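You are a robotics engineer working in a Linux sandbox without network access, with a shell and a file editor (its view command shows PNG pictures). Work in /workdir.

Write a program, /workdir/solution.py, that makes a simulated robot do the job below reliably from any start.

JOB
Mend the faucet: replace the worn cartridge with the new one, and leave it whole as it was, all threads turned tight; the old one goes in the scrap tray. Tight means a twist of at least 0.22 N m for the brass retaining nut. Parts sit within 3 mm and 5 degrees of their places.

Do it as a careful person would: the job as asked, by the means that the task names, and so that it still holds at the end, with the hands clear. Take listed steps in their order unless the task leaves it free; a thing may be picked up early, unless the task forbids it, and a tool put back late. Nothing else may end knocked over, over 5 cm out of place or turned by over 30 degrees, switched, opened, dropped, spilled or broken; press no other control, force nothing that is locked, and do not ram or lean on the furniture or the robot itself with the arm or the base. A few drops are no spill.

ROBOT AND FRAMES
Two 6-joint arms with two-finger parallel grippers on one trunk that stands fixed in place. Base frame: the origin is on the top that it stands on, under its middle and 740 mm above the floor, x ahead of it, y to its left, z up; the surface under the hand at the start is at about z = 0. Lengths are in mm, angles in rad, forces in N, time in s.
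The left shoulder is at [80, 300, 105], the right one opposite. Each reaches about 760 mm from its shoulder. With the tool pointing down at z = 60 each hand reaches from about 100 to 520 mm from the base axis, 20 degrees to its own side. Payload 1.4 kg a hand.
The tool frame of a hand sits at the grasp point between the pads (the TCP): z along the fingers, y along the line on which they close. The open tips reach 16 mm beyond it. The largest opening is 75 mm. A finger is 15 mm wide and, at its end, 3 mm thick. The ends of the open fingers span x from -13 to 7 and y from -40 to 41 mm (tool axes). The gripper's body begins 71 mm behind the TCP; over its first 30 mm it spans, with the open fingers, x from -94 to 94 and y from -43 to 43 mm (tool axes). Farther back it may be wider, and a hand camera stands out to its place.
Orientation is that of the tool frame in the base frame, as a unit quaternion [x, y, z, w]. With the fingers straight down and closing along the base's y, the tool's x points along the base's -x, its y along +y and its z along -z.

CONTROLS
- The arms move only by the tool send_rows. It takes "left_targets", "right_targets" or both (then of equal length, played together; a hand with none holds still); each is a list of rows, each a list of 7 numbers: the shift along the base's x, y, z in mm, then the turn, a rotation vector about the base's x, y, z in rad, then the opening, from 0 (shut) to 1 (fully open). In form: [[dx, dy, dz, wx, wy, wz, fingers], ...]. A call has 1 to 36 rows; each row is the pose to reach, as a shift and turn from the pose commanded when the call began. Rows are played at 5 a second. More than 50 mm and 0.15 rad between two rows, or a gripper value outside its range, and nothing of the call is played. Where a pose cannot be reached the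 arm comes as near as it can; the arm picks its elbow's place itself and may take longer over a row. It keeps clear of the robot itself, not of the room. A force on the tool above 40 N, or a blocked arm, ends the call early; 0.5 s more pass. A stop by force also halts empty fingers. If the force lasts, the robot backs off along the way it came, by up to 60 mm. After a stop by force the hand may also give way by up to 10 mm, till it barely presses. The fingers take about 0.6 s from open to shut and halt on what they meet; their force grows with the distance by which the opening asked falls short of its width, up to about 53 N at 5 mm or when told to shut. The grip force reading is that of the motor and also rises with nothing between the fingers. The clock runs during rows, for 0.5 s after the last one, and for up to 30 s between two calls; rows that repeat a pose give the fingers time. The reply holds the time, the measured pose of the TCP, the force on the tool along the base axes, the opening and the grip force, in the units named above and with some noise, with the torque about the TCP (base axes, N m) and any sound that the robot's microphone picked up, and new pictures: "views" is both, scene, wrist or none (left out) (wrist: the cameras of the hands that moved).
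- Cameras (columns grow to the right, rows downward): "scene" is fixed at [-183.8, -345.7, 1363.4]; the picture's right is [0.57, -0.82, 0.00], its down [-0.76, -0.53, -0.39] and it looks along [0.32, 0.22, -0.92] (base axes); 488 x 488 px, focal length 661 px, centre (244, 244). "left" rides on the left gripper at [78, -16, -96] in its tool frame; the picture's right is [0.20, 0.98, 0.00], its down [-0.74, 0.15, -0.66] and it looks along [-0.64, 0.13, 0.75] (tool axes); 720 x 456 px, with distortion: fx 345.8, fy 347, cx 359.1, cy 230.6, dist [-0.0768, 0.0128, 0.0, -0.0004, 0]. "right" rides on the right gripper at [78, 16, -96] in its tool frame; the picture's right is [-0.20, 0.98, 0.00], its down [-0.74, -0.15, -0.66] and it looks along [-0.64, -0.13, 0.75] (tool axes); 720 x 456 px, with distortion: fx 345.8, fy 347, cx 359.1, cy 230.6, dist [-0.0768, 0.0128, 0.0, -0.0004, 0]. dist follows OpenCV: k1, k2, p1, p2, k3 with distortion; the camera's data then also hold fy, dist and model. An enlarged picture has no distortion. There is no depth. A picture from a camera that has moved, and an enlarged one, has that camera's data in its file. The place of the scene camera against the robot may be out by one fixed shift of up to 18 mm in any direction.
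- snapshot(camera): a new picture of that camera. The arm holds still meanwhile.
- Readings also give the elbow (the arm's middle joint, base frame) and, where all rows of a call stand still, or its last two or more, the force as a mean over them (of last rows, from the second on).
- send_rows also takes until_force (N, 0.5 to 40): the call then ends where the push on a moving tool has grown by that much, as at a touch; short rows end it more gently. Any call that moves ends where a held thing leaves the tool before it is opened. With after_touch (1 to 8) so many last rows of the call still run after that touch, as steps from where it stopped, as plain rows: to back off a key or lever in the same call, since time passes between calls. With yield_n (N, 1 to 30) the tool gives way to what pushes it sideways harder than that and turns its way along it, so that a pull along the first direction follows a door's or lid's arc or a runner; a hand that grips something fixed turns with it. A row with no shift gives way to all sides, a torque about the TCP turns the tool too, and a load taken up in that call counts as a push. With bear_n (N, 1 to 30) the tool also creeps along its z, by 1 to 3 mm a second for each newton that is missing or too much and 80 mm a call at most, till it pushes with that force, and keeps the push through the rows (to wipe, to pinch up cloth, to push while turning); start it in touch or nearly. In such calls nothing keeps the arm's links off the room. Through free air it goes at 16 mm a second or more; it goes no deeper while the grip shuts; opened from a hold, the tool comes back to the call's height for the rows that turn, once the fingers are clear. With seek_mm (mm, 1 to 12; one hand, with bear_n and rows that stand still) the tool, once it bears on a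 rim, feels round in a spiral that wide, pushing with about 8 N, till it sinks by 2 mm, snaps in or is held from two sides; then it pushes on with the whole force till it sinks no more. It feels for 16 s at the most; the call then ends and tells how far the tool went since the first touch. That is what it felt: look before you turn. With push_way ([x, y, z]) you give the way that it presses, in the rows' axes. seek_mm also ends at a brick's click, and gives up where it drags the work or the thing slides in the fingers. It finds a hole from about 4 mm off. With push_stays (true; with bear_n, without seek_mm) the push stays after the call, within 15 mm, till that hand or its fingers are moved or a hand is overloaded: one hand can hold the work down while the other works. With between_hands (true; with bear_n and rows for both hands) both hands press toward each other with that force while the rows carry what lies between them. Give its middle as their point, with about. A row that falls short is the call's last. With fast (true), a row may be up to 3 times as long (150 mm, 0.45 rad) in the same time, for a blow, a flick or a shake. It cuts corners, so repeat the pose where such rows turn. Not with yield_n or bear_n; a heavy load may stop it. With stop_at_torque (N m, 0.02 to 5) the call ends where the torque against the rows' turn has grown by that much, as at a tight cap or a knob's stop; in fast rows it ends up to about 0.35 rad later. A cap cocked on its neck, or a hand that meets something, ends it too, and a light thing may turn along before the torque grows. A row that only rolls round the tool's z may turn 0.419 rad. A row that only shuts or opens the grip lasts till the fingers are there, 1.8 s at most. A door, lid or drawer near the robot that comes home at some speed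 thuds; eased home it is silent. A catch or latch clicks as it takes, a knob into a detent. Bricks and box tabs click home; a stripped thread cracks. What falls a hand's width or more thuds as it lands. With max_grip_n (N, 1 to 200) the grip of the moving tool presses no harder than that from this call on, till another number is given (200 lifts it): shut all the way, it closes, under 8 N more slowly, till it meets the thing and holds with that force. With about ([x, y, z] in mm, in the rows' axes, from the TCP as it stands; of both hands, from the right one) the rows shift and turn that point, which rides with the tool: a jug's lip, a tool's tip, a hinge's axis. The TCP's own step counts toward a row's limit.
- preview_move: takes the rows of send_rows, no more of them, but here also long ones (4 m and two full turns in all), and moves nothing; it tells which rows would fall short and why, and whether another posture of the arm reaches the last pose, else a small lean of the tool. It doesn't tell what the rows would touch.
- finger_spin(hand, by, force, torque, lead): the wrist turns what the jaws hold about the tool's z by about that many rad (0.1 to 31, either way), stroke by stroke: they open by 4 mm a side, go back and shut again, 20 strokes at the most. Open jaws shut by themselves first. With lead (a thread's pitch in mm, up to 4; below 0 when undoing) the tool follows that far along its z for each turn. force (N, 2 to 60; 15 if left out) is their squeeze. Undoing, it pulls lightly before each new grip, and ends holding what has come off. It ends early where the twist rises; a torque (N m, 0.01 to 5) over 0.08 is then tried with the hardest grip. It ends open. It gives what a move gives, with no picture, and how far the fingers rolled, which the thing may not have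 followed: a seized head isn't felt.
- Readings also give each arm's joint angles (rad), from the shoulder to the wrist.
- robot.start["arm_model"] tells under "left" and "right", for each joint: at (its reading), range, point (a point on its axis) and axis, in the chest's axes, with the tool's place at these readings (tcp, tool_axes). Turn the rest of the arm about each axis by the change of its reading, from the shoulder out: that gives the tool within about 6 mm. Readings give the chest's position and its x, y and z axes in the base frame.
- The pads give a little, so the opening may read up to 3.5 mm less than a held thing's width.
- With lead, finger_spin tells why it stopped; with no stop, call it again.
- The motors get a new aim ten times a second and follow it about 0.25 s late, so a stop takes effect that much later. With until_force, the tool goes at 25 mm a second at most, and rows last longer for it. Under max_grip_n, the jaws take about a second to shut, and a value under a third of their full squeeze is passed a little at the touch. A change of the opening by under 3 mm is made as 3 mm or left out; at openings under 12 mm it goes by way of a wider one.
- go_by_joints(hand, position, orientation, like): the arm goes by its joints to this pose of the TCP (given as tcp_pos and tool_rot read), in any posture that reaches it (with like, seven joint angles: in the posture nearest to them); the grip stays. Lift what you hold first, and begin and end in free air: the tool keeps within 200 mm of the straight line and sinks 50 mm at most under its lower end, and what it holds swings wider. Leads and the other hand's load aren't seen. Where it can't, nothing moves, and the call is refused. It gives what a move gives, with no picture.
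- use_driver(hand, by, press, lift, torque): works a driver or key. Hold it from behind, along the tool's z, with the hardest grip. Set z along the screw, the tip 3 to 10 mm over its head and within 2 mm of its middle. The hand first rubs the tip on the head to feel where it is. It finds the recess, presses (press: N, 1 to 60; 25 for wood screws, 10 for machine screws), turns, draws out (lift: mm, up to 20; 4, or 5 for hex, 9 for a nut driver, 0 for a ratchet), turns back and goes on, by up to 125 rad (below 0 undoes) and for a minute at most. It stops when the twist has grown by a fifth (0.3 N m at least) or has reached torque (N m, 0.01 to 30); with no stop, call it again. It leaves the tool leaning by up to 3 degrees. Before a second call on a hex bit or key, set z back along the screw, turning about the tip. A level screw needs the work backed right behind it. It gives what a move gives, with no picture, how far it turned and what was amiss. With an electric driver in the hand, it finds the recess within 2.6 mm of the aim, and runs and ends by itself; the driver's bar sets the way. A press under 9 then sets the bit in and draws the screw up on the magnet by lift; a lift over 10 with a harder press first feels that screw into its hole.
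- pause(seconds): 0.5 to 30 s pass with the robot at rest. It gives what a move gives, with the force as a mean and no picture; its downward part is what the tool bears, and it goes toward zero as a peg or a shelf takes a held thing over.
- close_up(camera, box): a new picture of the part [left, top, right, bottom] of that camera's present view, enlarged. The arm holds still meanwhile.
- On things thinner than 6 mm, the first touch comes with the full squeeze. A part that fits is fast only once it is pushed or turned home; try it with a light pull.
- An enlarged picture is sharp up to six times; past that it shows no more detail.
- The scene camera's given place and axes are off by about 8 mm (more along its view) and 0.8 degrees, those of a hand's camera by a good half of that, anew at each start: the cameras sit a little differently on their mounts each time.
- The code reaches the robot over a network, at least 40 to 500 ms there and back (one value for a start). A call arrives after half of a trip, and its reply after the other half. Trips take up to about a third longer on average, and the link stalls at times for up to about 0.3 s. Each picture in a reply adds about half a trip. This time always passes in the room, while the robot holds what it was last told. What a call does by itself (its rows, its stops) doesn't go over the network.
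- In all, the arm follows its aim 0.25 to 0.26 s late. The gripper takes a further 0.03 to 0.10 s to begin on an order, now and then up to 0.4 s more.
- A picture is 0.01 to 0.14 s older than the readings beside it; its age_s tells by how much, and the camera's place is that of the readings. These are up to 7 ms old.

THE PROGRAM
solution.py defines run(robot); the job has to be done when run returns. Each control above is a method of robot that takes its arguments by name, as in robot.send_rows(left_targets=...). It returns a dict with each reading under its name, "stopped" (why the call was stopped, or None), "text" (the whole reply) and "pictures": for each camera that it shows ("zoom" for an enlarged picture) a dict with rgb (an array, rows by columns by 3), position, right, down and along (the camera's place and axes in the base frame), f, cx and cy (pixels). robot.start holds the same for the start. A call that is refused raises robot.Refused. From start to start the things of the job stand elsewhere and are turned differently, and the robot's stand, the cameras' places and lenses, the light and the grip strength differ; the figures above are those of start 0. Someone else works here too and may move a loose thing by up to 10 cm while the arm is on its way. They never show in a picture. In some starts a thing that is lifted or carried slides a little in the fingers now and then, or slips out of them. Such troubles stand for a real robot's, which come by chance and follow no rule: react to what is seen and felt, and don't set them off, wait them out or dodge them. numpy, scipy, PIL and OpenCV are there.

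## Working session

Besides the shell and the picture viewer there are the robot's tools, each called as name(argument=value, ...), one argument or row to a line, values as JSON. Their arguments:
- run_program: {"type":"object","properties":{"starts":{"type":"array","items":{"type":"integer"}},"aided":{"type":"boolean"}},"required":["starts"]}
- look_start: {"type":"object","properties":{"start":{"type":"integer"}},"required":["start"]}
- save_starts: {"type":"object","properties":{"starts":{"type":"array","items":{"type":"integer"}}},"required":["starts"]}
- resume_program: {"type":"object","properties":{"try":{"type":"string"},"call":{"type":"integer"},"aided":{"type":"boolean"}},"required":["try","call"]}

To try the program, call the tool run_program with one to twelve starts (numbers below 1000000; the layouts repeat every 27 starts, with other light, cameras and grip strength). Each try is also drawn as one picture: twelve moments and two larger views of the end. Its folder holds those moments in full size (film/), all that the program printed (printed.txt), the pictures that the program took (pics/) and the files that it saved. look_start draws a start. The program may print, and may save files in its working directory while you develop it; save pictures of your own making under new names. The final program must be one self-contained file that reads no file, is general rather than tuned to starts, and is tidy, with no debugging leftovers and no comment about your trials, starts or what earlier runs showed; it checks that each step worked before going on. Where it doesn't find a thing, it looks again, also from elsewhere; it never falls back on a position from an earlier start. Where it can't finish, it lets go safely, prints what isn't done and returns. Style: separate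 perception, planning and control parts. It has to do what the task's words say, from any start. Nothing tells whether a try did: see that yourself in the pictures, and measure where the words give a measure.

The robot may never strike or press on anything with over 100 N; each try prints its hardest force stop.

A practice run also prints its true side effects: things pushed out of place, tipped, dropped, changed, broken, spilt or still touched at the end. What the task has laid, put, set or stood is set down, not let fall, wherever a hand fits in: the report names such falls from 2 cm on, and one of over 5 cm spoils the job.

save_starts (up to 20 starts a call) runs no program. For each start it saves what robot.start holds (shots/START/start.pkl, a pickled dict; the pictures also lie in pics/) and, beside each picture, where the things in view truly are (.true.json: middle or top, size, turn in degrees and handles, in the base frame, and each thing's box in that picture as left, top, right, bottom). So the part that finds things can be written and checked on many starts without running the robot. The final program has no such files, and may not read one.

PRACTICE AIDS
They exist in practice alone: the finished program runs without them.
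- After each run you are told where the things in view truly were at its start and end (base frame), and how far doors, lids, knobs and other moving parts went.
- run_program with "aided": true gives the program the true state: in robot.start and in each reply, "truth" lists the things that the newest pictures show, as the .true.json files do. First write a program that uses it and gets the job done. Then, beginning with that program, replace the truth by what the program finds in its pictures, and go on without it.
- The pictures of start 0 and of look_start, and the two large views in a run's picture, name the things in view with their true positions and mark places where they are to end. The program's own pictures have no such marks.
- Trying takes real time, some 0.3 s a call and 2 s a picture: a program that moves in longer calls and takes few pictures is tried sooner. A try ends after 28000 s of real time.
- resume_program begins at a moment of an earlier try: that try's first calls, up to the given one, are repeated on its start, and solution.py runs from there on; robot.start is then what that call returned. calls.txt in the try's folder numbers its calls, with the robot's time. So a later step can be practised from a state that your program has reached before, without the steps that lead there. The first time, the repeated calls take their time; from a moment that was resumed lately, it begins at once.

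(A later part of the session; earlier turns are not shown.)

```bash
cd /workdir; cat src/h_job.py
```

```text
# ----------------------------------------------------------------------------
# Handling parts
# ----------------------------------------------------------------------------

class Jammed(Trouble):
    """A part does not go all the way onto the faucet."""


class Handler:
    """Takes, carries, fits and turns parts with one arm, checking each move by sight and feel."""

    HOVER = 50      # mm short of a grip from where the hand looks first

    def __init__(self, arm, world):
        self.arm, self.world = arm, world
        self.source = None      # where the held part was picked up

    def look_at(self, part):
        return self.world.see(part, self.arm.look(part.middle))

    def expect(self, part):
        """Look at a part that is in no hand. If it is not where it was thought to be, it counts as lost."""
        if part.carrier is self.world.faucet and part.lift:
            part.seat(self.world.faucet, *self.gauge(part))
        elif not self.look_at(part):
            self.world.lose(part)
            raise Trouble(f"the {part.name} is not where it was")

    def meet_faucet(self):
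        """Look at the faucet from several sides, to learn where the hand truly is."""
        seen = 0
        for roll in (0, 1.3, -1.3):
            top = place(raised(self.world.faucet.steady, 222))
            facing = self.arm.chain.outward(top) + roll
            pose = self.arm.chain.within_reach(hand_pose(top - 15 * heading(facing), facing))
            if self.arm.chain.margin(pose) > 0 and clearance(pose, obstacles_for(self.world)) > 25:
                self.arm.travel(pose)
                seen += self.world.see_faucet(self.arm.look(), rough=True)
        if not seen:
            self.world.faucet.lost = True
            raise Trouble("the faucet is not to be seen from close by")

    def suspects(self, part):
        """Points where a lost part may be, each with the sights from now and from the start that suggest it.
        The arm goes on from station to station as they are asked for."""
        arm, world = self.arm, self.world
        top = part.bulk_at(raised(world.faucet.pose, 12))
        if world.is_on_faucet(part.bulk):
            yield top, ()
        for station in sorted(arm.stations, key=lambda each: np.linalg.norm(each.middle - part.bulk)):
            arm.travel(station.tool)
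            sights = arm.look(), station
            yield from ((point, sights) for point in world.suspects(part, *sights)[:4])
        yield top, ()

    def inspect(self, part, point):
        """Look at a point from two sides for a lost part: (pose, share of outline found)."""
        arm, world, sights = self.arm, self.world, []
        for pose in viewpoints(world, arm.chain, place(arm.camera.mount), point, arm.stations):
            arm.travel(pose)
            sights.append(arm.look(point, 75))
            if world.is_on_faucet(point):
                world.see_faucet(sights[-1])
        return world.identify(part, sights, point) if sights else (None, 0.0)

    def search(self, part):
        """Look for a lost part all round the arm: (pose, share of outline found)."""
        fits, inspected = [(None, 0.0)], []
        self.arm.open_to(75)
        for point, sights in self.suspects(part):
            if all(np.linalg.norm(point - each) > 22 for each in inspected):
                inspected.append(point)
                pose, share = self.inspect(part, point)
                if sights and share:
                    share += self.world.novelty(part, pose, *sights)
                fits.append((pose, share))
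                if share >= World.CLEAR:
                    break
        return best_of(fits)

    def look_for_tray(self):
        """Find the tray anew. Returns how far it is from where it was."""
        before = self.world.tray
        tray = None if before is None else find_tray([self.arm.overview(place(before))])
        tray = find_tray(self.arm.scan()) if tray is None else tray
        if tray is None:
            raise Trouble("the scrap tray is not to be seen")
        self.world.tray = tray
        return place(tray) - place(tray if before is None else before)

    def reach_for(self, part, tool, back=Z):
        """Bring the open fingers round a part, against the direction `back`.
        `tool()` gives their pose from the part as it is seen."""
        arm = self.arm
        arm.follow([shift(back * gap) @ tool() for gap in np.linspace(self.HOVER, 0, 7)[[0, 0, 1, 2, 3, 4, 5, 6]]])
        self.look_at(part)
        for tolerance in (1.3, 1.8, 2.5, 4):
            if np.linalg.norm(arm.miss(tool())) < tolerance:
                return
            arm.settle(tool())
        raise Trouble(f"the fingers do not get to the {part.name}")

    def grasp(self, part, grip, back=Z):
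        self.reach_for(part, lambda: part.pose @ grip.tool, back)
        if not self.arm.shut(grip.width, grip.leeway):
            raise Trouble(f"the fingers missed the {part.name}")

    def hold(self, part):
        """Note that the part now goes with the hand."""
        part.put(self.arm, part.pose)
        self.arm.pivot = place(part.local @ inverse(part.rest))

    def pick(self, part, grip):
        """Pick a part up. Returns False, having done nothing, if a look shows that this needs a new plan."""
        before = part.middle
        part.tried.append(part.pose @ grip.tool)
        self.arm.open_to(finger_room(part, grip, obstacles_for(self.world, part))[0])
        self.arm.travel(raised(part.pose @ grip.tool, self.HOVER))
        self.expect(part)
        cost = taking_strain(self.world, self.arm.chain, part, grip, SLACKS[-1] + 2)
        if np.linalg.norm(part.middle - before) > 25 or np.isinf(cost):
            return False
        try:
            self.grasp(part, grip)
        except Trouble:
            part.miss()
            raise
        part.tried, part.missed = [], []
        self.lift_off(part)
        return True

    def lift_off(self, part):
        """Draw a gripped part straight up, harder while it sticks."""
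        arm, start, before = self.arm, self.arm.pose, (part.carrier, part.local)
        lift = part.gates[0] - part.lift if part.carrier is self.world.faucet else 40
        self.source = part.pose
        self.hold(part)
        for pull in (0, 8, 16, 24, 32):
            with suppress(Stopped):
                arm.slide(raised(start, lift + 4), push=pull)
            if arm.pose[2, 3] - start[2, 3] > lift - 5:
                return
        part.carrier, part.local = before
        raise Trouble(f"the {part.name} does not come off")

    def take_over(self, part, giver):
        """Take a part that has fallen over from the other hand, by its top."""
        arm, leaver, self.source = self.arm, self.arm, None
        if not (way := plan_hand_over(self.world, part, inverse(part.local), giver.arm.chain)):
            raise Trouble(f"the {part.name} cannot be handed over")
        pose, grip = way
        giver.arm.travel(pose @ inverse(part.local) @ shift(-90 * Z))
        giver.look_at(part)
        giver.arm.slide(pose @ inverse(part.local), step=15)
        arm.open_to(grip.width + PLAY)
        try:
            arm.travel(part.pose @ grip.tool @ shift(-90 * Z))
            arm.slide(part.pose @ grip.tool @ shift(-self.HOVER * Z), step=12)
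            if not self.look_at(part):
                raise Trouble(f"the {part.name} is not to be seen in the other hand")
            self.grasp(part, grip, back=part.pose[:3, 2])
            self.hold(part)
            leaver = giver.arm
        finally:
            leaver.back_off()
            leaver.retire()

    def set_down(self, part, goal):
        """Lower the held part till it is felt to stand, and let go of it."""
        arm = self.arm
        arm.travel(raised(goal @ inverse(part.local), 35))
        self.look_at(part)
        tool = goal @ inverse(part.local)
        for lift in range(5, -30, -6):
            arm.slide(raised(tool, lift), step=6 if lift > 0 else 3)
            if arm.pose[2, 3] - tool[2, 3] - lift > 3:
                break
        else:
            raise Trouble(f"the {part.name} finds nothing to stand on")
        part.put(self.world.table, shift(-arm.miss(tool)) @ goal)
        arm.release(arm.opening + PLAY)
        arm.slide(raised(arm.pose, self.HOVER), step=12)
        self.expect(part)

    def park(self, part):
        """Set the held part down on bare table, or else back where it came from."""
        obstacles = obstacles_for(self.world, part)
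        goals = free_places(self.world, self.arm.chain, part, part.rest)
        costs = [strain(self.arm.chain, goal @ inverse(part.local), obstacles) + 0.001 * rank
                 for rank, goal in enumerate(goals)]
        if np.isfinite(min(costs, default=np.inf)):
            self.set_down(part, goals[np.argmin(costs)])
        elif self.source is not None:
            self.set_down(part, self.source)
        else:
            raise Trouble(f"there is no room for the {part.name}")

    def line_up(self, part, yaw, lift, tolerance, nudge):
        """Bring the held part over its seat. Returns the tool's pose with the part right in the seat."""
        arm, world = self.arm, self.world
        for tries_left in range(4, -1, -1):
            top = carry(world.faucet.pose, Z * 120)
            sight = arm.look((top + part.middle) / 2, 40 + np.linalg.norm(top - part.middle) / 2)
            if not (world.see_faucet(sight) and world.see(part, sight)):
                raise Trouble(f"the {part.name} is not to be seen over the faucet")
            seated = shift(nudge) @ world.faucet.pose @ turn(Z * yaw) @ inverse(part.local)
            wanted = arm.chain.within_reach(raised(seated, lift), arm.pivot)
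            miss = np.linalg.norm(arm.miss(wanted)[:2])
            askew = gaps_between(arm.pose, wanted)[1]
            if (miss < tolerance and askew < 0.03) or not tries_left:
                return seated
            if miss > 6 or askew > 0.08:
                arm.slide(wanted)
            arm.settle(wanted)

    def fit(self, part, yaw):
        """Lower the held part onto the faucet as far as it goes by itself. Returns its lift and yaw there."""
        arm, faucet = self.arm, self.world.faucet
        arm.travel(raised(faucet.pose @ turn(Z * yaw) @ inverse(part.local), part.gates[0] + 8))
        arm.heard, stage, lifts = "", 0, [*part.gates, part.landing - 1.5]
        nudges = [size * heading(facing_of(arm.pose) + angle * DEG)
                  for size, angle in ((0, 0), (0, 0), (1.3, 0), (1.3, 180), (1.3, 90), (1.3, 270))]
        while nudges:
            last = stage == len(part.gates) - 1
            seated = self.line_up(part, yaw, lifts[stage], 0.7 if last else 1.5, nudges[0])
            arm.slide(raised(seated, lifts[stage + 1]), step=4)
            local = inverse(faucet.pose) @ part.pose
            if local[2, 3] > lifts[stage + 1] + 5:
                nudges.pop(0)
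                arm.slide(raised(seated, lifts[stage]))
            elif last:
                return local[2, 3], yaw_of(local)
            else:
                stage += 1
        raise Jammed(f"the {part.name} does not go onto the faucet")

    def leave_on_faucet(self, part, lift=0.0, yaw=0.0):
        part.seat(self.world.faucet, lift, yaw)
        self.arm.release(part.width + PLAY)

    def press_home(self, part):
        arm = self.arm
        for push in (12, 20, 28, 36, 46):
            if "snap" in arm.heard:
                break
            with suppress(Stopped):
                arm.follow([arm.pose] * 2, -push, stride=10)
        if "snap" not in arm.heard:
            raise Trouble(f"the {part.name} does not snap home")

    def gauge(self, part):
        """Measure how a part sits on the faucet."""
        sight = self.arm.look(part.middle, 45)
        if not self.world.see_faucet(sight):
            self.world.faucet.lost = True
            raise Trouble("the faucet is not where it was")
        return self.world.gauge(part, sight)

    def check_seat(self, part, facings):
        """Measure from several sides that a part is right down: from one side alone, a lean can hide a lift."""
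        lifts = []
        for facing in facings:
            self.arm.travel(raised(turning_pose(part, facing), self.HOVER / 2))
            lifts.append(self.gauge(part)[0])
        if np.mean(lifts) > 2:
            part.seat(self.world.faucet, part.landing)
            raise Trouble(f"the {part.name} is not down in its seat")
        part.seat(self.world.faucet)

    def stand_by(self, part):
        """Put the open fingers round a part on the faucet. Returns the facings that they can turn between."""
        arm, faucet = self.arm, self.world.faucet
        ends = turning_range(arm.chain, part, obstacles_for(self.world, part))
        arm.open_to(part.width + 18)
        arm.travel(raised(turning_pose(part, np.mean(ends)), self.HOVER))
        part.seat(faucet, *self.gauge(part))
        self.reach_for(part, lambda: turning_pose(part, np.mean(ends)))
        return ends

    def swing(self, part, facing, step=0.35, **options):
        """Turn the hand about the part's axis till it faces this way."""
        outward = self.arm.chain.outward(part.middle)
        start = outward + wrap(facing_of(self.arm.pose) - outward)
        facings = np.linspace(start, facing, int(abs(facing - start) / step) + 2)[1:]
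        self.arm.follow([turning_pose(part, each) for each in facings], fast=step > 0.14, **options)

    def stroke(self, part, first, last, pitch=0.0, **options):
        """Grip a part on the faucet as near facing `first` as it allows, and turn it to facing `last`.
        Returns whether a rise of the twist ended that early. The fingers stay shut."""
        arm, faucet, sense = self.arm, self.world.faucet, np.sign(last - first)
        first += sense * np.min(sense * (yaw_of(part.pose) + part.facings - first) % (2 * np.pi))
        self.swing(part, first)
        if not arm.shut(part.width):
            raise Trouble(f"the fingers missed the {part.name}")
        before = facing_of(arm.pose)
        try:
            self.swing(part, last, **options)
            return False
        except Stopped:
            return True
        finally:
            angle = (last - first) / 2 + wrap(facing_of(arm.pose) - before - (last - first) / 2)
            part.seat(faucet, max(part.lift + pitch * angle / (2 * np.pi), 0), yaw_of(part.local) + angle)

    def is_loose(self, part):
        """Whether the gripped part follows a light pull."""
        start = self.arm.pose
        self.arm.slide(raised(start, 10), step=4)
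        rise = self.arm.pose[2, 3] - start[2, 3]
        if rise > 6:
            part.seat(self.world.faucet, part.lift + rise, yaw_of(part.local))
        return rise > 6

    def wind(self, step, twist):
        """Turn on in small steps till the part resists with this twist. Returns whether it did."""
        arm = self.arm
        for _ in range(12):
            if not arm.roll(step):
                break
            if -np.sign(step) * arm.twist >= twist:
                return True
        return False

    def let_go(self):
        """Put down whatever is held and open the fingers. Such a part is to be looked for afresh."""
        for part in self.world.parts:
            if part.carrier is self.arm:
                if self.arm.held_width:
                    self.park(part)
                part.put(None, part.pose)
        if not self.arm.fingers:
            self.arm.release(self.arm.opening + PLAY)


# ============================================================================
# The job
# ============================================================================

class Job:
    """The steps of the repair. Each can be begun again from whatever state a mishap leaves."""

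    PITCH = 1.5     # mm that the nut moves in a turn
    TIGHT = 0.6     # N m, well above what is asked for
    MOST_STROKES = 32
    MOST_MOVES = 8
    MOST_TRIES = 7

    def __init__(self, robot):
        self.arms = [Arm(robot, "right"), Arm(robot, "left")]
        self.world = World([arm.chain for arm in self.arms])
        self.hands = [Handler(arm, self.world) for arm in self.arms]

    def hands_near(self, point):
        return sorted(self.hands, key=lambda hand: np.linalg.norm(hand.arm.chain.base - point))

    def hand_at(self, point):
        """The handler of the arm nearest to the point, once the other arm is out of its way."""
        hand, other = self.hands_near(point)
        other.arm.retire()
        return hand

    def survey(self):
        sights = []
        for arm in sorted(self.arms, key=lambda each: each.retired):
            sights += arm.scan()
            arm.retire()
        self.world.spot_faucet(sights)
        for arm in self.arms[::-1]:
            self.hand_at(arm.chain.base).meet_faucet()
        self.world.map_table(sights)

    def find(self, part):
        """Search for a part if it is lost. Returns whether its place is known."""
        fits = []
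        for hand in self.hands_near(part.middle):
            if not part.carrier:
                fits.append(self.hand_at(hand.arm.chain.base).search(part))
                pose, share = best_of(fits)
                if share >= (World.CLEAR if len(fits) < len(self.hands) else World.SURE):
                    self.world.found(part, pose)
        return part.carrier is not None

    def require(self, part):
        if not self.find(part):
            raise Trouble(f"the {part.name} is not to be found")

    def advance(self, part, goals=()):
        """Make one move with a part. If that leaves it in a hand on the way to one of the goals,
        returns the hand and the goal's number."""
        move = plan_move(self.world, part, goals)
        hand, other = self.hands_near(move.chain.base)
        other.arm.retire()
        if not hand.pick(part, move.grip):
            return None
        for number, goal in enumerate(goals):
            if goal is move.goal:
                return hand, number
        if move.goal is None:
            other.take_over(part, hand)
            other.park(part)
        else:
            hand.set_down(part, move.goal)
        return None

    def fetch(self, part, goals):
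        """Get a part into a hand that can bring it to one of the goals: (hand, number of the goal)."""
        self.require(part)
        for _ in range(self.MOST_MOVES):
            if held := self.advance(part, goals):
                return held
        raise Trouble(f"the {part.name} cannot be brought to its place")

    def put_aside(self, part):
        """See to it that a part stands upright, off the faucet."""
        self.require(part)
        for _ in range(self.MOST_MOVES):
            if tilt_of(part.pose) < 0.5 and not self.world.is_on_faucet(part.bulk):
                return
            self.advance(part)
        raise Trouble(f"the {part.name} cannot be put aside")

    def put_on(self, part, yaws):
        """Fetch a part and lower it onto the faucet: (the hand that still holds it, its lift, its yaw)."""
        hand, number = self.fetch(part, turns_of(self.world.faucet.pose, yaws))
        return hand, *hand.fit(part, yaws[number])

    def lay_on(self, part):
        """See to it that a part sits on the faucet, however it is turned. Returns the hand to turn it with."""
        self.require(part)
        if part.carrier is not self.world.faucet:
            hand, lift, yaw = self.put_on(part, ALL_ROUND)
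            hand.leave_on_faucet(part, lift, yaw)
        return self.hand_at(part.middle)

    def unscrew_nut(self):
        nut = self.world.nut
        self.require(nut)
        if nut.carrier is not self.world.faucet:
            return self.put_aside(nut)
        hand = self.hand_at(nut.middle)
        low, high = hand.stand_by(nut)
        for _ in range(self.MOST_STROKES):
            careful = dict(step=0.13, stop_at_torque=0.35) if nut.lift > nut.landing - 2 else {}
            caught = hand.stroke(nut, low, high, self.PITCH, **careful)
            if (caught or nut.lift > nut.landing - 1) and hand.is_loose(nut):
                hand.lift_off(nut)
                return hand.park(nut)
            hand.arm.release(nut.width + 18)
        raise Trouble("the nut does not come loose")

    def take_out_worn_cartridge(self):
        """Should it get lost on its way, the repair goes on and it is seen to at the end."""
        if self.find(self.world.worn) and not self.world.is_in_tray(self.world.worn.bulk):
            self.scrap_worn_cartridge()

    def scrap_worn_cartridge(self):
        world, worn = self.world, self.world.worn
        if world.tray is None:
            self.hand_at(self.arms[1].chain.base).look_for_tray()
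        goals = turns_of(raised(world.tray, 4) @ worn.rest, ALL_ROUND)
        hand, number = self.fetch(worn, goals)
        goal = goals[number]
        for _ in range(3):
            way = hand.look_for_tray()
            goal = shift(way) @ goal
            if np.linalg.norm(way) < 35:
                break
        hand.set_down(worn, goal)

    def check_tray(self):
        world, worn = self.world, self.world.worn
        self.require(worn)
        if not world.is_in_tray(worn.bulk):
            self.scrap_worn_cartridge()
        hand = self.hand_at(place(world.tray))
        hand.look_for_tray()
        hand.expect(worn)
        if not world.is_in_tray(worn.bulk):
            raise Trouble("the worn cartridge is not in the tray")

    def put_in_new_cartridge(self):
        """Lower the cartridge in, and turn it under a light push till its pins drop into their holes."""
        new = self.world.new
        hand = self.lay_on(new)
        low, high = hand.stand_by(new)
        for _ in range(6):
            hand.stroke(new, low, high, step=0.1, push=-5, stop_at_torque=0.2)
            new.seat(self.world.faucet, hand.gauge(new)[0], yaw_of(new.local))
            if new.lift < 2 and hand.wind(0.02, 0.2):
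                hand.arm.relax()
                hand.arm.roll(-4 * DEG)     # to the middle of its play, where the lever fits on its stem
                hand.arm.release(new.width + PLAY)
                return hand.check_seat(new, np.linspace(high, low, 3))
            hand.arm.release(new.width + 18)
        raise Trouble("the new cartridge does not drop into its seat")

    def screw_nut_on(self):
        """Should the nut jam, the next try begins with the cartridge under it."""
        new = self.world.new
        if new.lift:
            self.unscrew_nut()
            self.put_in_new_cartridge()
        try:
            self.tighten(self.world.nut)
        except Jammed:
            new.seat(self.world.faucet, new.landing)
            raise

    def tighten(self, nut):
        hand = self.lay_on(nut)
        low, high = hand.stand_by(nut)
        for _ in range(self.MOST_STROKES):
            caught = hand.stroke(nut, high, low, self.PITCH, step=0.13, push=-3, stop_at_torque=0.3)
            tight = caught and hand.wind(-0.03, self.TIGHT)
            hand.arm.release(nut.width + 18)
            if tight:
                nut.seat(self.world.faucet, *hand.gauge(nut))
                if nut.lift > 2:
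                    raise Jammed("the nut is tight before it is home")
                return
        raise Trouble("the nut does not get tight")

    def snap_on(self, part):
        hand = self.put_on(part, [0.0])[0]
        hand.press_home(part)
        hand.leave_on_faucet(part)
        hand.arm.slide(raised(hand.arm.pose, 30), step=12)
        lift, yaw = hand.gauge(part)
        if lift > 2.5 or abs(yaw) > 4 * DEG:
            raise Trouble(f"the {part.name} does not sit right")

    def attempt(self, step):
        """Do a step. Whatever ends it early, begin it again with empty hands."""
        for tries_left in reversed(range(self.MOST_TRIES)):
            try:
                for hand in self.hands:
                    hand.let_go()
                if self.world.faucet.lost:
                    self.survey()
                return step()
            except Exception as trouble:
                print(f"Trouble: {trouble}.")
                if not tries_left:
                    raise

    def steps(self):
        world = self.world
        return [("stand the new cartridge up", lambda: self.put_aside(world.new)),
                ("take the lever off", lambda: self.put_aside(world.lever)),
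                ("take the dome off", lambda: self.put_aside(world.dome)),
                ("unscrew the nut", self.unscrew_nut),
                ("take the worn cartridge out", self.take_out_worn_cartridge),
                ("put the new cartridge in", self.put_in_new_cartridge),
                ("screw the nut on tight", self.screw_nut_on),
                ("put the dome on", lambda: self.snap_on(world.dome)),
                ("put the lever on", lambda: self.snap_on(world.lever)),
                ("see the worn cartridge in the tray", self.check_tray)]


def run(robot):
    job = Job(robot)
    steps = job.steps()
    try:
        while steps:
            job.attempt(steps[0][1])
            print(f"Done: {steps.pop(0)[0]}.")
    except Exception as trouble:
        print(f"Stopped: {trouble}. Not done: {', '.join(name for name, _ in steps)}.")
    for hand in sorted(job.hands, key=lambda each: each.arm.retired):
        for action in (hand.let_go, hand.arm.retire):
            with suppress(Exception):
                action()
```

```bash
cd /workdir; cat src/g_arm.py src/e_chain.py src/c_models.py
```

```text
# ============================================================================
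# Control
# ============================================================================

class Stopped(Trouble):
    """The robot ended a move early."""


class Dropped(Trouble):
    """A held part left the fingers."""


class Arm:
    """One arm with its gripper and its camera.

    Its joints are soft and have friction, so each is aimed a little past where it is wanted.
    """

    FRICTION = np.array([4.8, 6, 9.5, 10, 7.5, 7.3]) * 1e-3     # rad by which a moving joint trails its aim,
    FRICTION_PER_MM = np.array([0, 0.021, 0, 0, 0, 0]) * 1e-3   # and more for each mm that the arm reaches out
    STIFFNESS = np.array([80, 80, 90, 10, 10, 8]) * 1e3     # N mm per rad

    def __init__(self, robot, side):
        self.robot, self.side, self.sense = robot, side, 1 if side == "left" else -1
        start = robot.start
        self.chain = Chain(start["arm_model"][side], frame(start["chest position"], start["chest axes"]))
        self.read(start)
        self.camera = HandCamera(self.chain, start["pictures"][side], self.pose)
        self.aim, self.aim_known, self.sag = self.joints, False, np.zeros(6)
        self.fingers, self.held_width, self.pivot = 1.0, 0.0, PAD
        self.heard, self.retired, self.stations = "", False, []

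    def read(self, reply):
        axes = Rotation.from_quat(reply[f"{self.side}_tool_rot"]).as_matrix().T
        self.joints = self.chain.fold(frame(reply[f"{self.side}_tcp_pos"], axes))
        self.opening, self.twist = reply[f"{self.side}_opening"], reply[f"{self.side}_torque"][2]
        self.reply = reply

    @property
    def pose(self):
        return self.chain.pose_at(self.joints)

    def friction(self, pose):
        return self.FRICTION + self.FRICTION_PER_MM * np.linalg.norm((place(pose) - self.chain.base)[:2])

    def miss(self, pose):
        """The way from where the pivot is to where it would be at this pose."""
        return carry(pose, self.pivot) - carry(self.pose, self.pivot)

    def rows_to(self, first, last, stride, swing):
        """Aims from one to the other that lie no farther apart than a row may."""
        for count in range(1, 200):
            aims = np.linspace(first, last, count + 1)
            poses = [self.chain.unfold(aim)[2] for aim in aims]
            if all(np.all(gaps_between(a, b) <= (stride, swing)) for a, b in zip(poses, poses[1:])):
                return list(aims[1:])
        raise Trouble("a move is out of reach")

    def play(self, aims, stride=46, **options):
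        """Send joint aims as rows."""
        swing = 0.42 if options.get("fast") else 0.14
        aims = np.clip(aims, self.chain.limits[:, 0] + 0.004, self.chain.limits[:, 1] - 0.004)
        aims = [aim for a, b in zip([self.aim, *aims], aims) for aim in self.rows_to(a, b, stride, swing)]
        for first in range(0, len(aims), 36):
            batch, origin = aims[first:first + 36], self.chain.unfold(self.aim)[2]
            rows = [[*difference(self.chain.unfold(aim)[2], origin).tolist(), self.fingers] for aim in batch]
            self.read(self.robot.send_rows(**{f"{self.side}_targets": rows}, views="none", **options))
            self.heard += "".join(line for line in self.reply["text"].splitlines() if line.startswith("heard"))
            self.aim, self.retired = batch[-1], False
            stopped = self.reply["stopped"] or "out of reach" in self.reply["text"] and "a pose is out of reach"
            if stopped:
                self.aim, self.aim_known = self.joints, False
            if self.held_width and (self.opening < 4 or "left the tool" in str(stopped)):
                self.held_width = 0.0
                raise Dropped("a part slipped from the fingers")
            if stopped:
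                raise Stopped(stopped)

    def follow(self, poses, push=0.0, **options):
        """Lead the tool through the poses, while it pushes upward with `push` newtons."""
        aims, last, lead = [], self.joints, None
        for pose in poses:
            joints = self.chain.joints_for(self.chain.within_reach(pose, self.pivot))
            give = push * self.chain.jacobian(joints, carry(pose, self.pivot))[2] / self.STIFFNESS
            lead = np.clip(give / 1.5e-3, -1, 1) if lead is None else lead
            lead, last = np.clip(lead + (joints - last) / 1.5e-3, -1, 1), joints
            aims.append(joints - self.sag + give + lead * self.friction(pose))
        self.play(aims + aims[-1:], **options)

    def slide(self, pose, step=6.0, push=0.0):
        """Move in a straight line, by `step` mm a row."""
        start = self.pose
        way, angle = gaps_between(pose, start)
        count = int(max(way / step, angle / 0.1)) + 1
        self.follow([blend(start, pose, (k + 1) / count) for k in range(count)], push)

    def settle(self, pose):
        """Come to rest right at a pose close by: a dying tremble takes the friction out."""
        joints = self.chain.joints_for(self.chain.within_reach(pose, self.pivot))
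        way = np.where(joints > self.joints, 1, -1) * self.friction(pose)
        self.play([joints - self.sag + size * way for size in np.repeat([1.6, -1.4, 1.2, -1, 0.8, -0.5, 0], 2)[:-1]])
        slope, miss = self.chain.jacobian(joints, carry(pose, self.pivot))[:3], self.miss(pose)
        if np.linalg.norm(miss) < 5:
            self.sag = np.clip(self.sag - 0.7 * np.linalg.pinv(slope) @ np.clip(miss, -3, 3), -0.008, 0.008)

    def travel(self, pose):
        """Go to a pose by way of the free air above everything."""
        if not self.aim_known:
            self.follow(way_up(self.pose))
            self.renew_aim()
        up, down = way_up(self.pose), way_up(pose)[::-1]
        self.follow(up[1:] + way_across(self.chain, up[-1], down[0]) + down, stride=32 if self.held_width else 46)

    def renew_aim(self):
        """After a stop the robot's aim is only roughly known: give it one outright."""
        aim = np.clip(self.aim, self.chain.limits[:, 0] + 0.05, self.chain.limits[:, 1] - 0.05)
        pose = self.chain.unfold(aim)[2]
        self.read(self.robot.go_by_joints(hand=self.side, position=place(pose).tolist(),
                                          orientation=Rotation.from_matrix(pose[:3, :3]).as_quat().tolist(),
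                                          like=self.reply[f"{self.side}_joint angles"]))
        self.aim, self.aim_known = aim, True

    def retire(self):
        """Wait out of the other arm's way."""
        if not self.retired:
            self.travel(hand_pose(self.chain.base + 240 * heading(0.5 * self.sense) + TRAVEL_HEIGHT * Z,
                                  0.5 * self.sense))
            self.retired = True

    def roll(self, angle):
        """Turn the wrist's aim by a small angle, counterclockwise seen from above. Returns whether it could."""
        aim = self.aim + np.eye(6)[5] * angle * self.chain.axes[5, 2]
        if abs(aim[5]) > self.chain.limits[5, 1]:
            return False
        self.play([aim])
        return True

    def relax(self):
        self.play([self.joints - self.sag])

    def open_to(self, opening):
        """Set the opening that the next move goes to."""
        self.fingers, self.held_width, self.pivot = min(opening / 75, 1.0), 0.0, PAD

    def release(self, opening):
        self.relax()
        self.open_to(opening)
        self.play([self.aim])

    def back_off(self):
        """Open the fingers and draw them back along their length."""
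        self.release(self.opening + PLAY)
        self.slide(self.pose @ shift(-90 * Z), step=12)

    def shut(self, width, leeway=2.5):
        """Shut the fingers. Returns whether they hold something of this width."""
        self.fingers = 0.0
        self.play([self.aim])
        self.held_width = self.opening if abs(self.opening - width) < leeway else 0.0
        return self.held_width > 0

    def look(self, point=None, radius=55):
        """Take a wide picture, and a close one round the point."""
        picture = self.robot.snapshot(camera=self.side)["pictures"][self.side]
        sight = Sight(self.camera, picture, self.opening, loaded=self.held_width > 0)
        self.joints, view = sight.joints, sight.views[0]
        if point is not None and sight.shows(point):
            half = radius * view.pixels_per_mm(point)
            box = np.clip([view.project(point) - half, view.project(point) + half], 0, view.size)
            reply = self.robot.close_up(camera=self.side, box=box.ravel().tolist())
            sight.pictures.append(View(reply["pictures"]["zoom"]))
        return sight

    def scan(self):
        """Sights of all the table round the arm. The first ones are kept, and calibrate the camera."""
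        if not self.stations:
            self.slide(hand_pose(self.chain.base + (270, 0, 170), 0), step=40)
        sights = []
        for azimuth, sense in self.sense * np.array(STATIONS):
            self.travel(overview_pose(self.chain, azimuth * DEG, 240, sense))
            sights.append(self.look())
        if not self.stations:
            self.camera.calibrate(sights)
            self.stations = sights
        return sights

    def overview(self, point):
        """A sight of the table that shows the point clear of the fingers."""
        out = np.clip(np.linalg.norm((point - self.chain.base)[:2]) + 70, 220, 400)
        self.travel(overview_pose(self.chain, self.chain.outward(point) + self.sense * 40 / out, out, self.sense))
        return self.look()


# ============================================================================
# Planning: kinematics, calibration, grips, routes and parking places
# ============================================================================

class Chain:
    """An arm with a turning base, three pitch joints and a wrist that tilts and rolls.

    `offsets` are what the joints' true angles differ from their readings. The methods
    take and give readings, and poses of where the tool truly is.
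    """

    def __init__(self, model, chest):
        used = [i for i, axis in enumerate(model["axis"]) if any(axis)]
        self.zero, self.limits, points, axes = (np.array(model[k])[used] for k in ("at", "range", "point", "axis"))
        self.points, self.axes = carry(chest, points), unit(axes) @ chest[:3, :3].T
        self.tool = chest @ frame(model["tcp"], model["tool_axes"])
        self.offsets = np.zeros(6)
        self.limits[0], self.limits[2, 0] = (-1.55, 1.55), 0.5    # the arm stays ahead of the post, its elbow bent
        hanging = np.array([0, *self.zero[1:3], np.pi - self.zero[1:3].sum(), np.pi / 2, 0])
        self.zero, (self.points, self.axes, self.tool) = hanging, self.unfold(hanging)
        self.base = self.points[0] * (1, 1, 0)
        self.wrist = np.array([*self.points[5, :2], self.points[4, 2]])

    def unfold(self, angles):
        """Points and axes of the joints, and the tool's pose, at these true angles."""
        motion, points, axes = np.eye(4), [], []
        for point, axis, angle in zip(self.points, self.axes, angles - self.zero):
            points.append(carry(motion, point))
            axes.append(motion[:3, :3] @ axis)
            motion = motion @ turn(axis * angle, point)
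        return np.array(points), np.array(axes), motion @ self.tool

    def fold(self, pose):
        """The true angles that put the tool at this pose; NaN where it is too far."""
        motion = pose @ inverse(self.tool)
        out = carry(motion, self.wrist) - self.points[0]
        r = turn(-Z * bearing(out)) @ motion
        pitch, tilt, roll = np.arctan2(r[0, 2], r[2, 2]), -np.arcsin(r[1, 2]), np.arctan2(r[1, 0], r[1, 1])
        first, upper, fore, last = (complex(x, -z) for x, _, z in np.diff([*self.points[:4], self.wrist], axis=0))
        span = complex(np.hypot(*out[:2]), -out[2]) - first - last * np.exp(1j * pitch)
        cosine = (abs(span) ** 2 - abs(upper) ** 2 - abs(fore) ** 2) / (2 * abs(upper * fore))
        if abs(cosine) > 1:
            return np.full(6, np.nan)
        elbow = np.arccos(cosine) - np.angle(fore / upper)
        shoulder = np.angle(span / (upper + fore * np.exp(1j * elbow)))
        turns = [bearing(out), shoulder, elbow, wrap(pitch - shoulder - elbow), tilt, roll]
        return self.zero + turns * np.sign(self.axes.sum(1))

    def pose_at(self, joints):
        return self.unfold(joints + self.offsets)[2]

    def joints_for(self, pose):
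        return self.fold(pose) - self.offsets

    def jacobian(self, joints, point):
        points, axes, _ = self.unfold(joints + self.offsets)
        return np.vstack([np.cross(axes, point - points).T, axes.T])

    def margin(self, pose):
        """How far the joints stay from their limits at this pose."""
        joints = self.joints_for(pose)
        return np.nan_to_num(min(*(joints - self.limits[:, 0]), *(self.limits[:, 1] - joints)), nan=-1)

    def outward(self, point):
        return bearing(point - self.base)

    def within_reach(self, pose, pivot=(0, 0, 0)):
        """The pose, leaning outward about a point of the tool by as little as wrist and elbow need."""
        axis = heading(self.outward(carry(pose @ inverse(self.tool), self.wrist)) - np.pi / 2)
        for lean in np.arange(0, 1.2, 0.005):
            leaning = turn(axis * lean, carry(pose, pivot)) @ pose
            elbow, wrist = self.joints_for(leaning)[2:4]
            if elbow >= self.limits[2, 0] + 0.03 and wrist <= self.limits[3, 1] - 0.03:
                return leaning
        raise Trouble("a pose is out of reach")


def hand_pose(position, facing, lean=0.0):
    """The hand with its camera looking toward `facing` and its tips leaning that way by `lean`."""
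    return shift(position) @ turn(Z * facing) @ turn(Y * (np.pi - lean))


def facing_of(tool):
    return bearing(tool[:3, 1]) - np.pi / 2


# The faucet and its parts, each in the frame of the whole faucet: the origin is on the
# table under the body, the spout points along -x and the lever along -y.

def rod(a, b, radius, spacing=3.0):
    axis = np.subtract(b, a)
    length = np.linalg.norm(axis)
    return Lathe([(0, 0), (radius, 0), (radius, length), (0, length)],
                 shift(a) @ turn(turn_between(Z, axis)), spacing)


def spot(x, y, z, radius):
    return Lathe([(0, -0.4), (radius, -0.4), (radius, 0, True), (0, 0)], shift([x, y, z]), 1.0)


def arc(centre, radii, first, last, count=10):
    angles = np.linspace(first, last, count) * DEG
    return [tuple(np.add(centre, np.multiply(radii, (np.cos(a), np.sin(a))))) for a in angles]


SLAB = Block.prism(rectangle(240, 180, middle=(-70, 40)), 0.5, 30, spacing=4.0)
BODY = Lathe([(0, 30), (31.15, 30), (31.15, 35, True), (24.4, 40.1, True), (24.4, 115.5, True), (21.4, 115, True),
              (21.35, 120.9, True), (19.3, 121.5, True), (19.5, 111), (17.5, 110), (17.5, 81), (0, 81)])
SPOUT = rod((-22, 0, 53.8), (-160, 0, 115.1), 10.6)
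NOZZLE = Block([(x, y, z) for x in (-190, -160) for y in (-11, 11) for z in (85, 127)])
FAUCET = [SLAB, BODY, SPOUT]
TRAY = [Block.prism(rectangle(width, length, middle=np.multiply(side, middle)), 0, 30)
        for width, length, middle in ((4, 150, (53, 0)), (110, 4, (0, 73))) for side in (1, -1)]
POLE = rod((0, 0, 0), (0, 0, 500), 38)          # the robot's own post
PEDESTAL = rod((0, 0, 0), (0, 0, 150), 64)      # the foot of an arm

CARTRIDGE = [Lathe([(0, 81), (16, 81), (17.4, 84.2, True), (17.4, 112.1, True), (12, 113.4, True),
                    (11.75, 132.8, True), (10.9, 134.1, True), (0, 134.1)], spacing=1.5),
             rod(Z * 134.1, Z * 155.4, 5.6)]

HEXAGON = [18.5 * heading(a)[:2] for a in np.arange(30, 360, 60) * DEG]
NUT = [Lathe([(12.4, 111, True), (18.2, 111), (19.1, 111.8, True), (19.2, 121.3, True), (12.5, 121.3)], spacing=1.5),
       Block.prism(HEXAGON, 121.3, 133.25, spacing=1.5), spot(0, 0, 133.35, 12.4)]

DOME = [Lathe([(22.6, 115, True), (24.9, 115, True), *arc((13.8, 129.5), (11.1, 13.15), 0, 90, 30),
               (8.4, 142.65, True), (8.4, 140), (21, 131.2, True)], spacing=1.5)]

ARM_SECTION = [(8.1, 162.7), (5, 165.95), (-5, 165.95), (-8.1, 162.7), (-5, 157.5), (5, 157.5)]
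LEVER_ARM = Block.between(*([(x, y, z) for x, z in ARM_SECTION] for y in (-14, -85)), spacing=3.0)
LEVER = [Lathe([(0, 144), (16.2, 144, True), (18, 145.8, True), (18, 162.75, True), (14.9, 167, True), (0, 167)],
               spacing=1.5), LEVER_ARM, spot(-5, 0, 167, 2.9), spot(5, 0, 167, 2.9)]

HOUSING = Block.prism(rectangle(120, 120, middle=(-32, 0)), -101, -71)     # the gripper's body, in the tool frame


def fingers(opening):
    """Both fingers in the tool frame."""
    corners = np.array([(6.5, 0, 15), (6.3, 3.4, 15.1), (6.8, 7.8, -11.6), (7.1, 22.9, -48.4), (-6.7, 0.3, 14.9),
                        (-56, 2.9, -41.5), (9.8, 3.8, -62), (-6.7, 3.4, 14.9), (-66, 24, -62), (8, 25, -62),
                        (-66, 4, -62), (-28, 7.8, -11.6), (8, 1.5, -11.6), (-29, 1.5, -11.6)])
    solids = []
    for side in (1, -1):
        c = (corners + Y * opening / 2) * (1, side, 1)
        solids.append(Block(c[[0, 1, 2, 4, 7, 11, 12, 13]], [c[[1, 2]], c[[0, 4]], c[[0, 6]]], spacing=1.5))
        solids.append(Block(c[[2, 3, 5, 6, 8, 9, 10, 11, 12, 13]], [c[[2, 3]], c[[4, 5]]], spacing=1.5))
    return solids
```

```bash
cd /workdir; cat src/d_find.py src/a_geo.py
```

```text
# ----------------------------------------------------------------------------
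# Finding things with the hand cameras
# ----------------------------------------------------------------------------

ROUGH = [25, 25, 12, 0.06, 0.06, 0.08]
# Colours: redness and blueness against the table's, and how far a pixel may be from that.
CHROME, BRASS, BLUE, BROWN = (-0.13, 0.18, 0.19), (0.09, -0.36, 0.2), (-0.38, 0.56, 0.33), (0.06, -0.02, 0.13)
CELL = 4.0
GRID = np.stack(np.meshgrid(np.arange(-60, 560, CELL), np.arange(-660, 660, CELL), 0.0), -1)[:, :, 0]


class HandCamera:
    """Where a camera sits on its hand: as given, and as its view of the fingers shows."""

    def __init__(self, chain, picture, tool):
        self.chain = chain
        self.given = self.mount = inverse(tool) @ View(picture).given
        self.table_colour = np.zeros(2)

    def calibrate(self, sights):
        views = [sight.pictures[0] for sight in sights]
        for view in views:
            view.pose = self.given
        pose, share = locate(fingers(sights[0].opening), [HOME], views, 16, 16, [10] * 3 + [0.007] * 3)
        if share < 0.5:
            raise Trouble("a hand's camera does not show its fingers")
        self.mount = inverse(pose) @ self.given
        near = (GRID[..., 0] > 120) & (GRID[..., 0] < 400) & (np.abs(GRID[..., 1] - self.chain.base[1]) < 180)
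        self.table_colour = np.array([np.nanmedian([sight.from_above(chroma(sight.pictures[0])[..., k], 0)[near]
                                                    for sight in sights]) for k in (0, 1)])


class Sight:
    """What a hand's camera sees from one posture: a wide picture, and perhaps a close one."""

    LOAD = Block.prism(rectangle(70, 40), -30, 65)      # the room that a held part may take up

    def __init__(self, camera, picture, opening, loaded=False):
        self.camera, self.opening, self.loaded, self.pictures = camera, opening, loaded, [View(picture)]
        self.joints = camera.chain.fold(self.pictures[0].given @ inverse(camera.given))

    @property
    def tool(self):
        return self.camera.chain.pose_at(self.joints)

    @property
    def views(self):
        """The pictures, placed by all that is known of the arm by now."""
        fix = self.tool @ self.camera.mount @ inverse(self.pictures[0].given)
        for view in self.pictures:
            view.pose = fix @ view.given
        return self.pictures

    @property
    def hand(self):
        return [*fingers(self.opening), HOUSING], self.tool

    @property
    def middle(self):
        """The point of the table in the middle of what the fingers leave free."""
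        view = self.views[0]
        return view.at_height(view.size * (0.5, 0.25), 0)

    def open_pixels(self):
        """Mask of the wide picture without the gripper."""
        view = self.views[0]
        mask = np.ones(view.rgb.shape[:2], np.uint8)
        for solid in fingers(self.opening) + [self.LOAD] * self.loaded:
            outline = cv2.convexHull(view.project(carry(self.tool, solid.corners)).astype(np.int32))
            cv2.fillConvexPoly(mask, outline, 0)
        mask[int(0.75 * len(mask)):] = 0
        return cv2.erode(mask, np.ones((21, 21), np.uint8))

    def from_above(self, image, height):
        """An image of the wide picture's size, laid on the grid at this height; NaN where unseen."""
        view = self.views[0]
        pixels = view.project(GRID + Z * height)
        steep = unit(view.eye - GRID)[..., 2] > 0.5
        seen = view.shows(pixels) & steep & (sample(self.open_pixels(), pixels) > 0)
        return np.where(seen, sample(image.astype(np.float32), pixels), np.nan)

    def shows(self, point):
        view = self.views[0]
        return view.shows(view.project(point)) and not hidden_by([([HOUSING], self.tool)], point[None], view.eye)[0]

    def tint(self):
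        """Redness and blueness of the wide picture, against the table's colour."""
        return chroma(self.pictures[0]) - self.camera.table_colour

    def coloured(self, colour):
        return np.linalg.norm(self.tint() - colour[:2], axis=2) < colour[2]

    def colour_share(self, colour, solids, pose, others):
        """How much of what the wide picture shows of the solids has this colour."""
        view = self.views[0]
        pixels = view.project(carry(pose, visible_marks(solids, pose, view.eye, [self.hand, *others])[:, :3]))
        inside = np.zeros(view.rgb.shape[:2], np.uint8)
        if len(pixels):
            cv2.fillConvexPoly(inside, cv2.convexHull(pixels.astype(np.int32)), 1)
        return inside[self.coloured(colour)].sum() / max(inside.sum(), 50)

    def locate(self, solids, guesses, reach, depth, spread, others=(), tries=3):
        return locate(solids, guesses, self.views, reach, depth, spread, [self.hand, *others], tries)


def chroma(view):
    return view.log[..., ::2] - view.log[..., 1:2]


def mean_of(maps, unseen):
    seen = np.isfinite(maps).sum(0)
    return np.where(seen > 0, np.nansum(maps, 0) / np.maximum(seen, 1), unseen)


def grid_pose(row, column, yaw):
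    return shift(GRID[row, column]) @ turn(Z * yaw)


def match_rectangle(evidence, width, length):
    """Middle and yaw of the rectangle that best fits a grid of evidence from -1 to 1."""
    offsets = np.stack(np.meshgrid(*[np.arange(-180, 181, CELL)] * 2, 0.0), -1)[:, :, 0]
    best = (-np.inf, None)
    for yaw in np.arange(0, 180, 5) * DEG:
        beyond = (np.abs(carry(turn(-Z * yaw), offsets)[..., :2]) - (width / 2, length / 2)).max(-1)
        kernel = np.select([beyond < 0, beyond < 20], [1.0, -1.0])
        score = cv2.filter2D(evidence, -1, kernel, borderType=cv2.BORDER_CONSTANT)
        if score.max() > best[0]:
            best = score.max(), grid_pose(*np.unravel_index(score.argmax(), score.shape), yaw)
    return best[1]


def dark_and_grey(sight):
    view = sight.pictures[0]
    light = view.log[..., 0]
    bright = np.percentile(light[sight.open_pixels() > 0], 90)
    return (light < bright - 0.45) & (sight.tint() @ (-1, 1) > 0.17)


def find_faucet(sights, solids):
    """The faucet, found by its dark slab: (pose, share of outline found, sight)."""
    slabs = [2 * sight.from_above(dark_and_grey(sight), 30) - 1 for sight in sights]
    middle = match_rectangle(mean_of(slabs, -0.3), 240, 180)
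    fits = [(None, 0.0, None)]
    for yaws in ((0, 180), (90, 270), (20, 200, -20, 160), (70, 250, 110, 290)):
        for slab in turns_of(middle, np.array(yaws) * DEG):
            guesses = [pose @ shift(-SLAB.middle * (1, 1, 0)) for pose in turns_of(slab, np.arange(-8, 9, 4) * DEG)]
            fits += [(*sight.locate(solids, guesses, 48, 24, ROUGH, tries=4), sight)
                     for sight in sights if sight.shows(carry(guesses[2], Z * 100))]
        if best_of(fits)[1] > 0.6:
            break
    return best_of(fits)


def find_tray(sights):
    """The pose of the red tray, or None."""
    red = mean_of([2 * sight.from_above(sight.tint() @ (1, 0.5) > 0.28, 20) - 1 for sight in sights], 0.0)
    tray = match_rectangle(red, 110, 150)
    inside = np.all(np.abs(carry(inverse(tray), GRID)[..., :2]) < (50, 70), -1)
    return tray if np.mean(red[inside]) > 0.4 else None


def coloured_cells(sight, colour):
    return sight.from_above(sight.coloured(colour), 0) > 0.5


def changed_cells(sight, earlier):
    """The grid cells that look different than in an earlier sight from the same posture."""
    now, then = (np.dstack([each.from_above(each.pictures[0].log[..., k], 0) for k in range(3)])
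                 for each in (sight, earlier))
    now -= np.nanmedian(now - then, axis=(0, 1))
    above = now - cv2.dilate(np.nan_to_num(then, nan=np.inf), None)
    below = cv2.erode(np.nan_to_num(then, nan=-np.inf), None) - now
    return np.maximum(above, below).max(2) > 0.14


def spots_in(cells):
    """The middles of part-sized patches of grid cells."""
    density, spots = cv2.GaussianBlur(cells.astype(np.float32), (0, 0), 10 / CELL), []
    while density.max() > 0.25:
        spots.append(GRID[np.unravel_index(density.argmax(), density.shape)])
        density[np.linalg.norm(GRID - spots[-1], axis=2) < 36] = 0
    return spots


def busy_pixels(sight):
    """Long sharp edges, and colours other than the table's."""
    view = sight.pictures[0]
    smooth = cv2.GaussianBlur(view.log.mean(2), (0, 0), 0.7)
    slopes = [(1500 * cv2.Sobel(smooth, -1, *d, scale=1 / 8)).astype(np.int16) for d in ((1, 0), (0, 1))]
    _, labels, stats, _ = cv2.connectedComponentsWithStats(cv2.Canny(*slopes, 28, 60, L2gradient=True))
    edges = (labels > 0) & (stats[:, 2:4].max(1) > 18)[labels]
    return cv2.dilate((edges | (np.linalg.norm(sight.tint(), axis=2) > 0.22)).astype(np.uint8), np.ones((15, 15)))


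def clutter(sights):
    """The grid cells that are not bare table, or that none of the sights shows."""
    return mean_of([sight.from_above(busy_pixels(sight), 5) for sight in sights], 1.0) > 0.55
"""Mend a faucet: swap its worn cartridge for the new one and put it together again.

The file has five parts: geometry, perception, planning, control and the job.
Poses are 4 x 4 matrices; lengths are in mm and angles in rad.
"""
import itertools
from contextlib import suppress

import cv2
import numpy as np
from scipy.spatial import ConvexHull
from scipy.spatial.transform import Rotation

# ============================================================================
# Geometry
# ============================================================================

X, Y, Z = np.eye(3)
DEG = np.pi / 180
HOME = np.eye(4)
ALL_ROUND = np.arange(0, 360, 15) * DEG


def unit(v):
    v = np.asarray(v, float)
    return v / np.maximum(np.linalg.norm(v, axis=-1, keepdims=True), 1e-12)


def wrap(angle, period=2 * np.pi):
    return (angle + period / 2) % period - period / 2


def heading(angle):
    return np.array([np.cos(angle), np.sin(angle), 0.0])


def bearing(v):
    return np.arctan2(v[1], v[0])


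def shift(v):
    pose = np.eye(4)
    pose[:3, 3] = v
    return pose


def frame(origin, axes):
    pose = shift(origin)
    pose[:3, :3] = Rotation.from_matrix(np.transpose(axes)).as_matrix()
    return pose


def turn(vector, about=(0, 0, 0)):
    """The turn by a rotation vector about a point."""
    pose = np.eye(4)
    pose[:3, :3] = cv2.Rodrigues(np.asarray(vector, float))[0]
    pose[:3, 3] = about - pose[:3, :3] @ np.asarray(about, float)
    return pose


def turn_between(a, b):
    """The rotation vector of the shortest turn from direction a to direction b."""
    axis = np.cross(unit(a), unit(b))
    return unit(axis) * np.arctan2(np.linalg.norm(axis), unit(a) @ unit(b))


def rotation_vector(pose):
    return Rotation.from_matrix(pose[:3, :3]).as_rotvec()


def inverse(pose):
    return np.linalg.inv(pose)


def carry(pose, points):
    return np.asarray(points, float) @ pose[:3, :3].T + pose[:3, 3]


def place(pose):
    return pose[:3, 3]


def yaw_of(pose):
    return np.arctan2(pose[1, 0] - pose[0, 1], pose[0, 0] + pose[1, 1])


def tilt_of(pose):
    return np.arccos(np.clip(pose[2, 2], -1, 1))


def difference(a, b):
    """Shift and rotation vector, in base axes, that lead from pose b to pose a."""
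    return np.r_[place(a) - place(b), rotation_vector(a @ inverse(b))]


def gaps_between(a, b):
    """The distance and the angle between two poses."""
    return np.linalg.norm(difference(a, b).reshape(2, 3), axis=1)


def are_alike(a, b):
    return np.all(gaps_between(a, b) < (25, 0.4))


def moved(pose, step):
    """The pose after a shift and a turn about its own origin, both in base axes."""
    return shift(step[:3]) @ turn(step[3:], place(pose)) @ pose


def blend(a, b, share):
    return moved(a, difference(b, a) * share)


def raised(pose, lift):
    return shift(Z * lift) @ pose


def turns_of(pose, angles):
    return [turn(Z * angle, place(pose)) @ pose for angle in angles]


class Trouble(Exception):
    """A step did not work out."""
```

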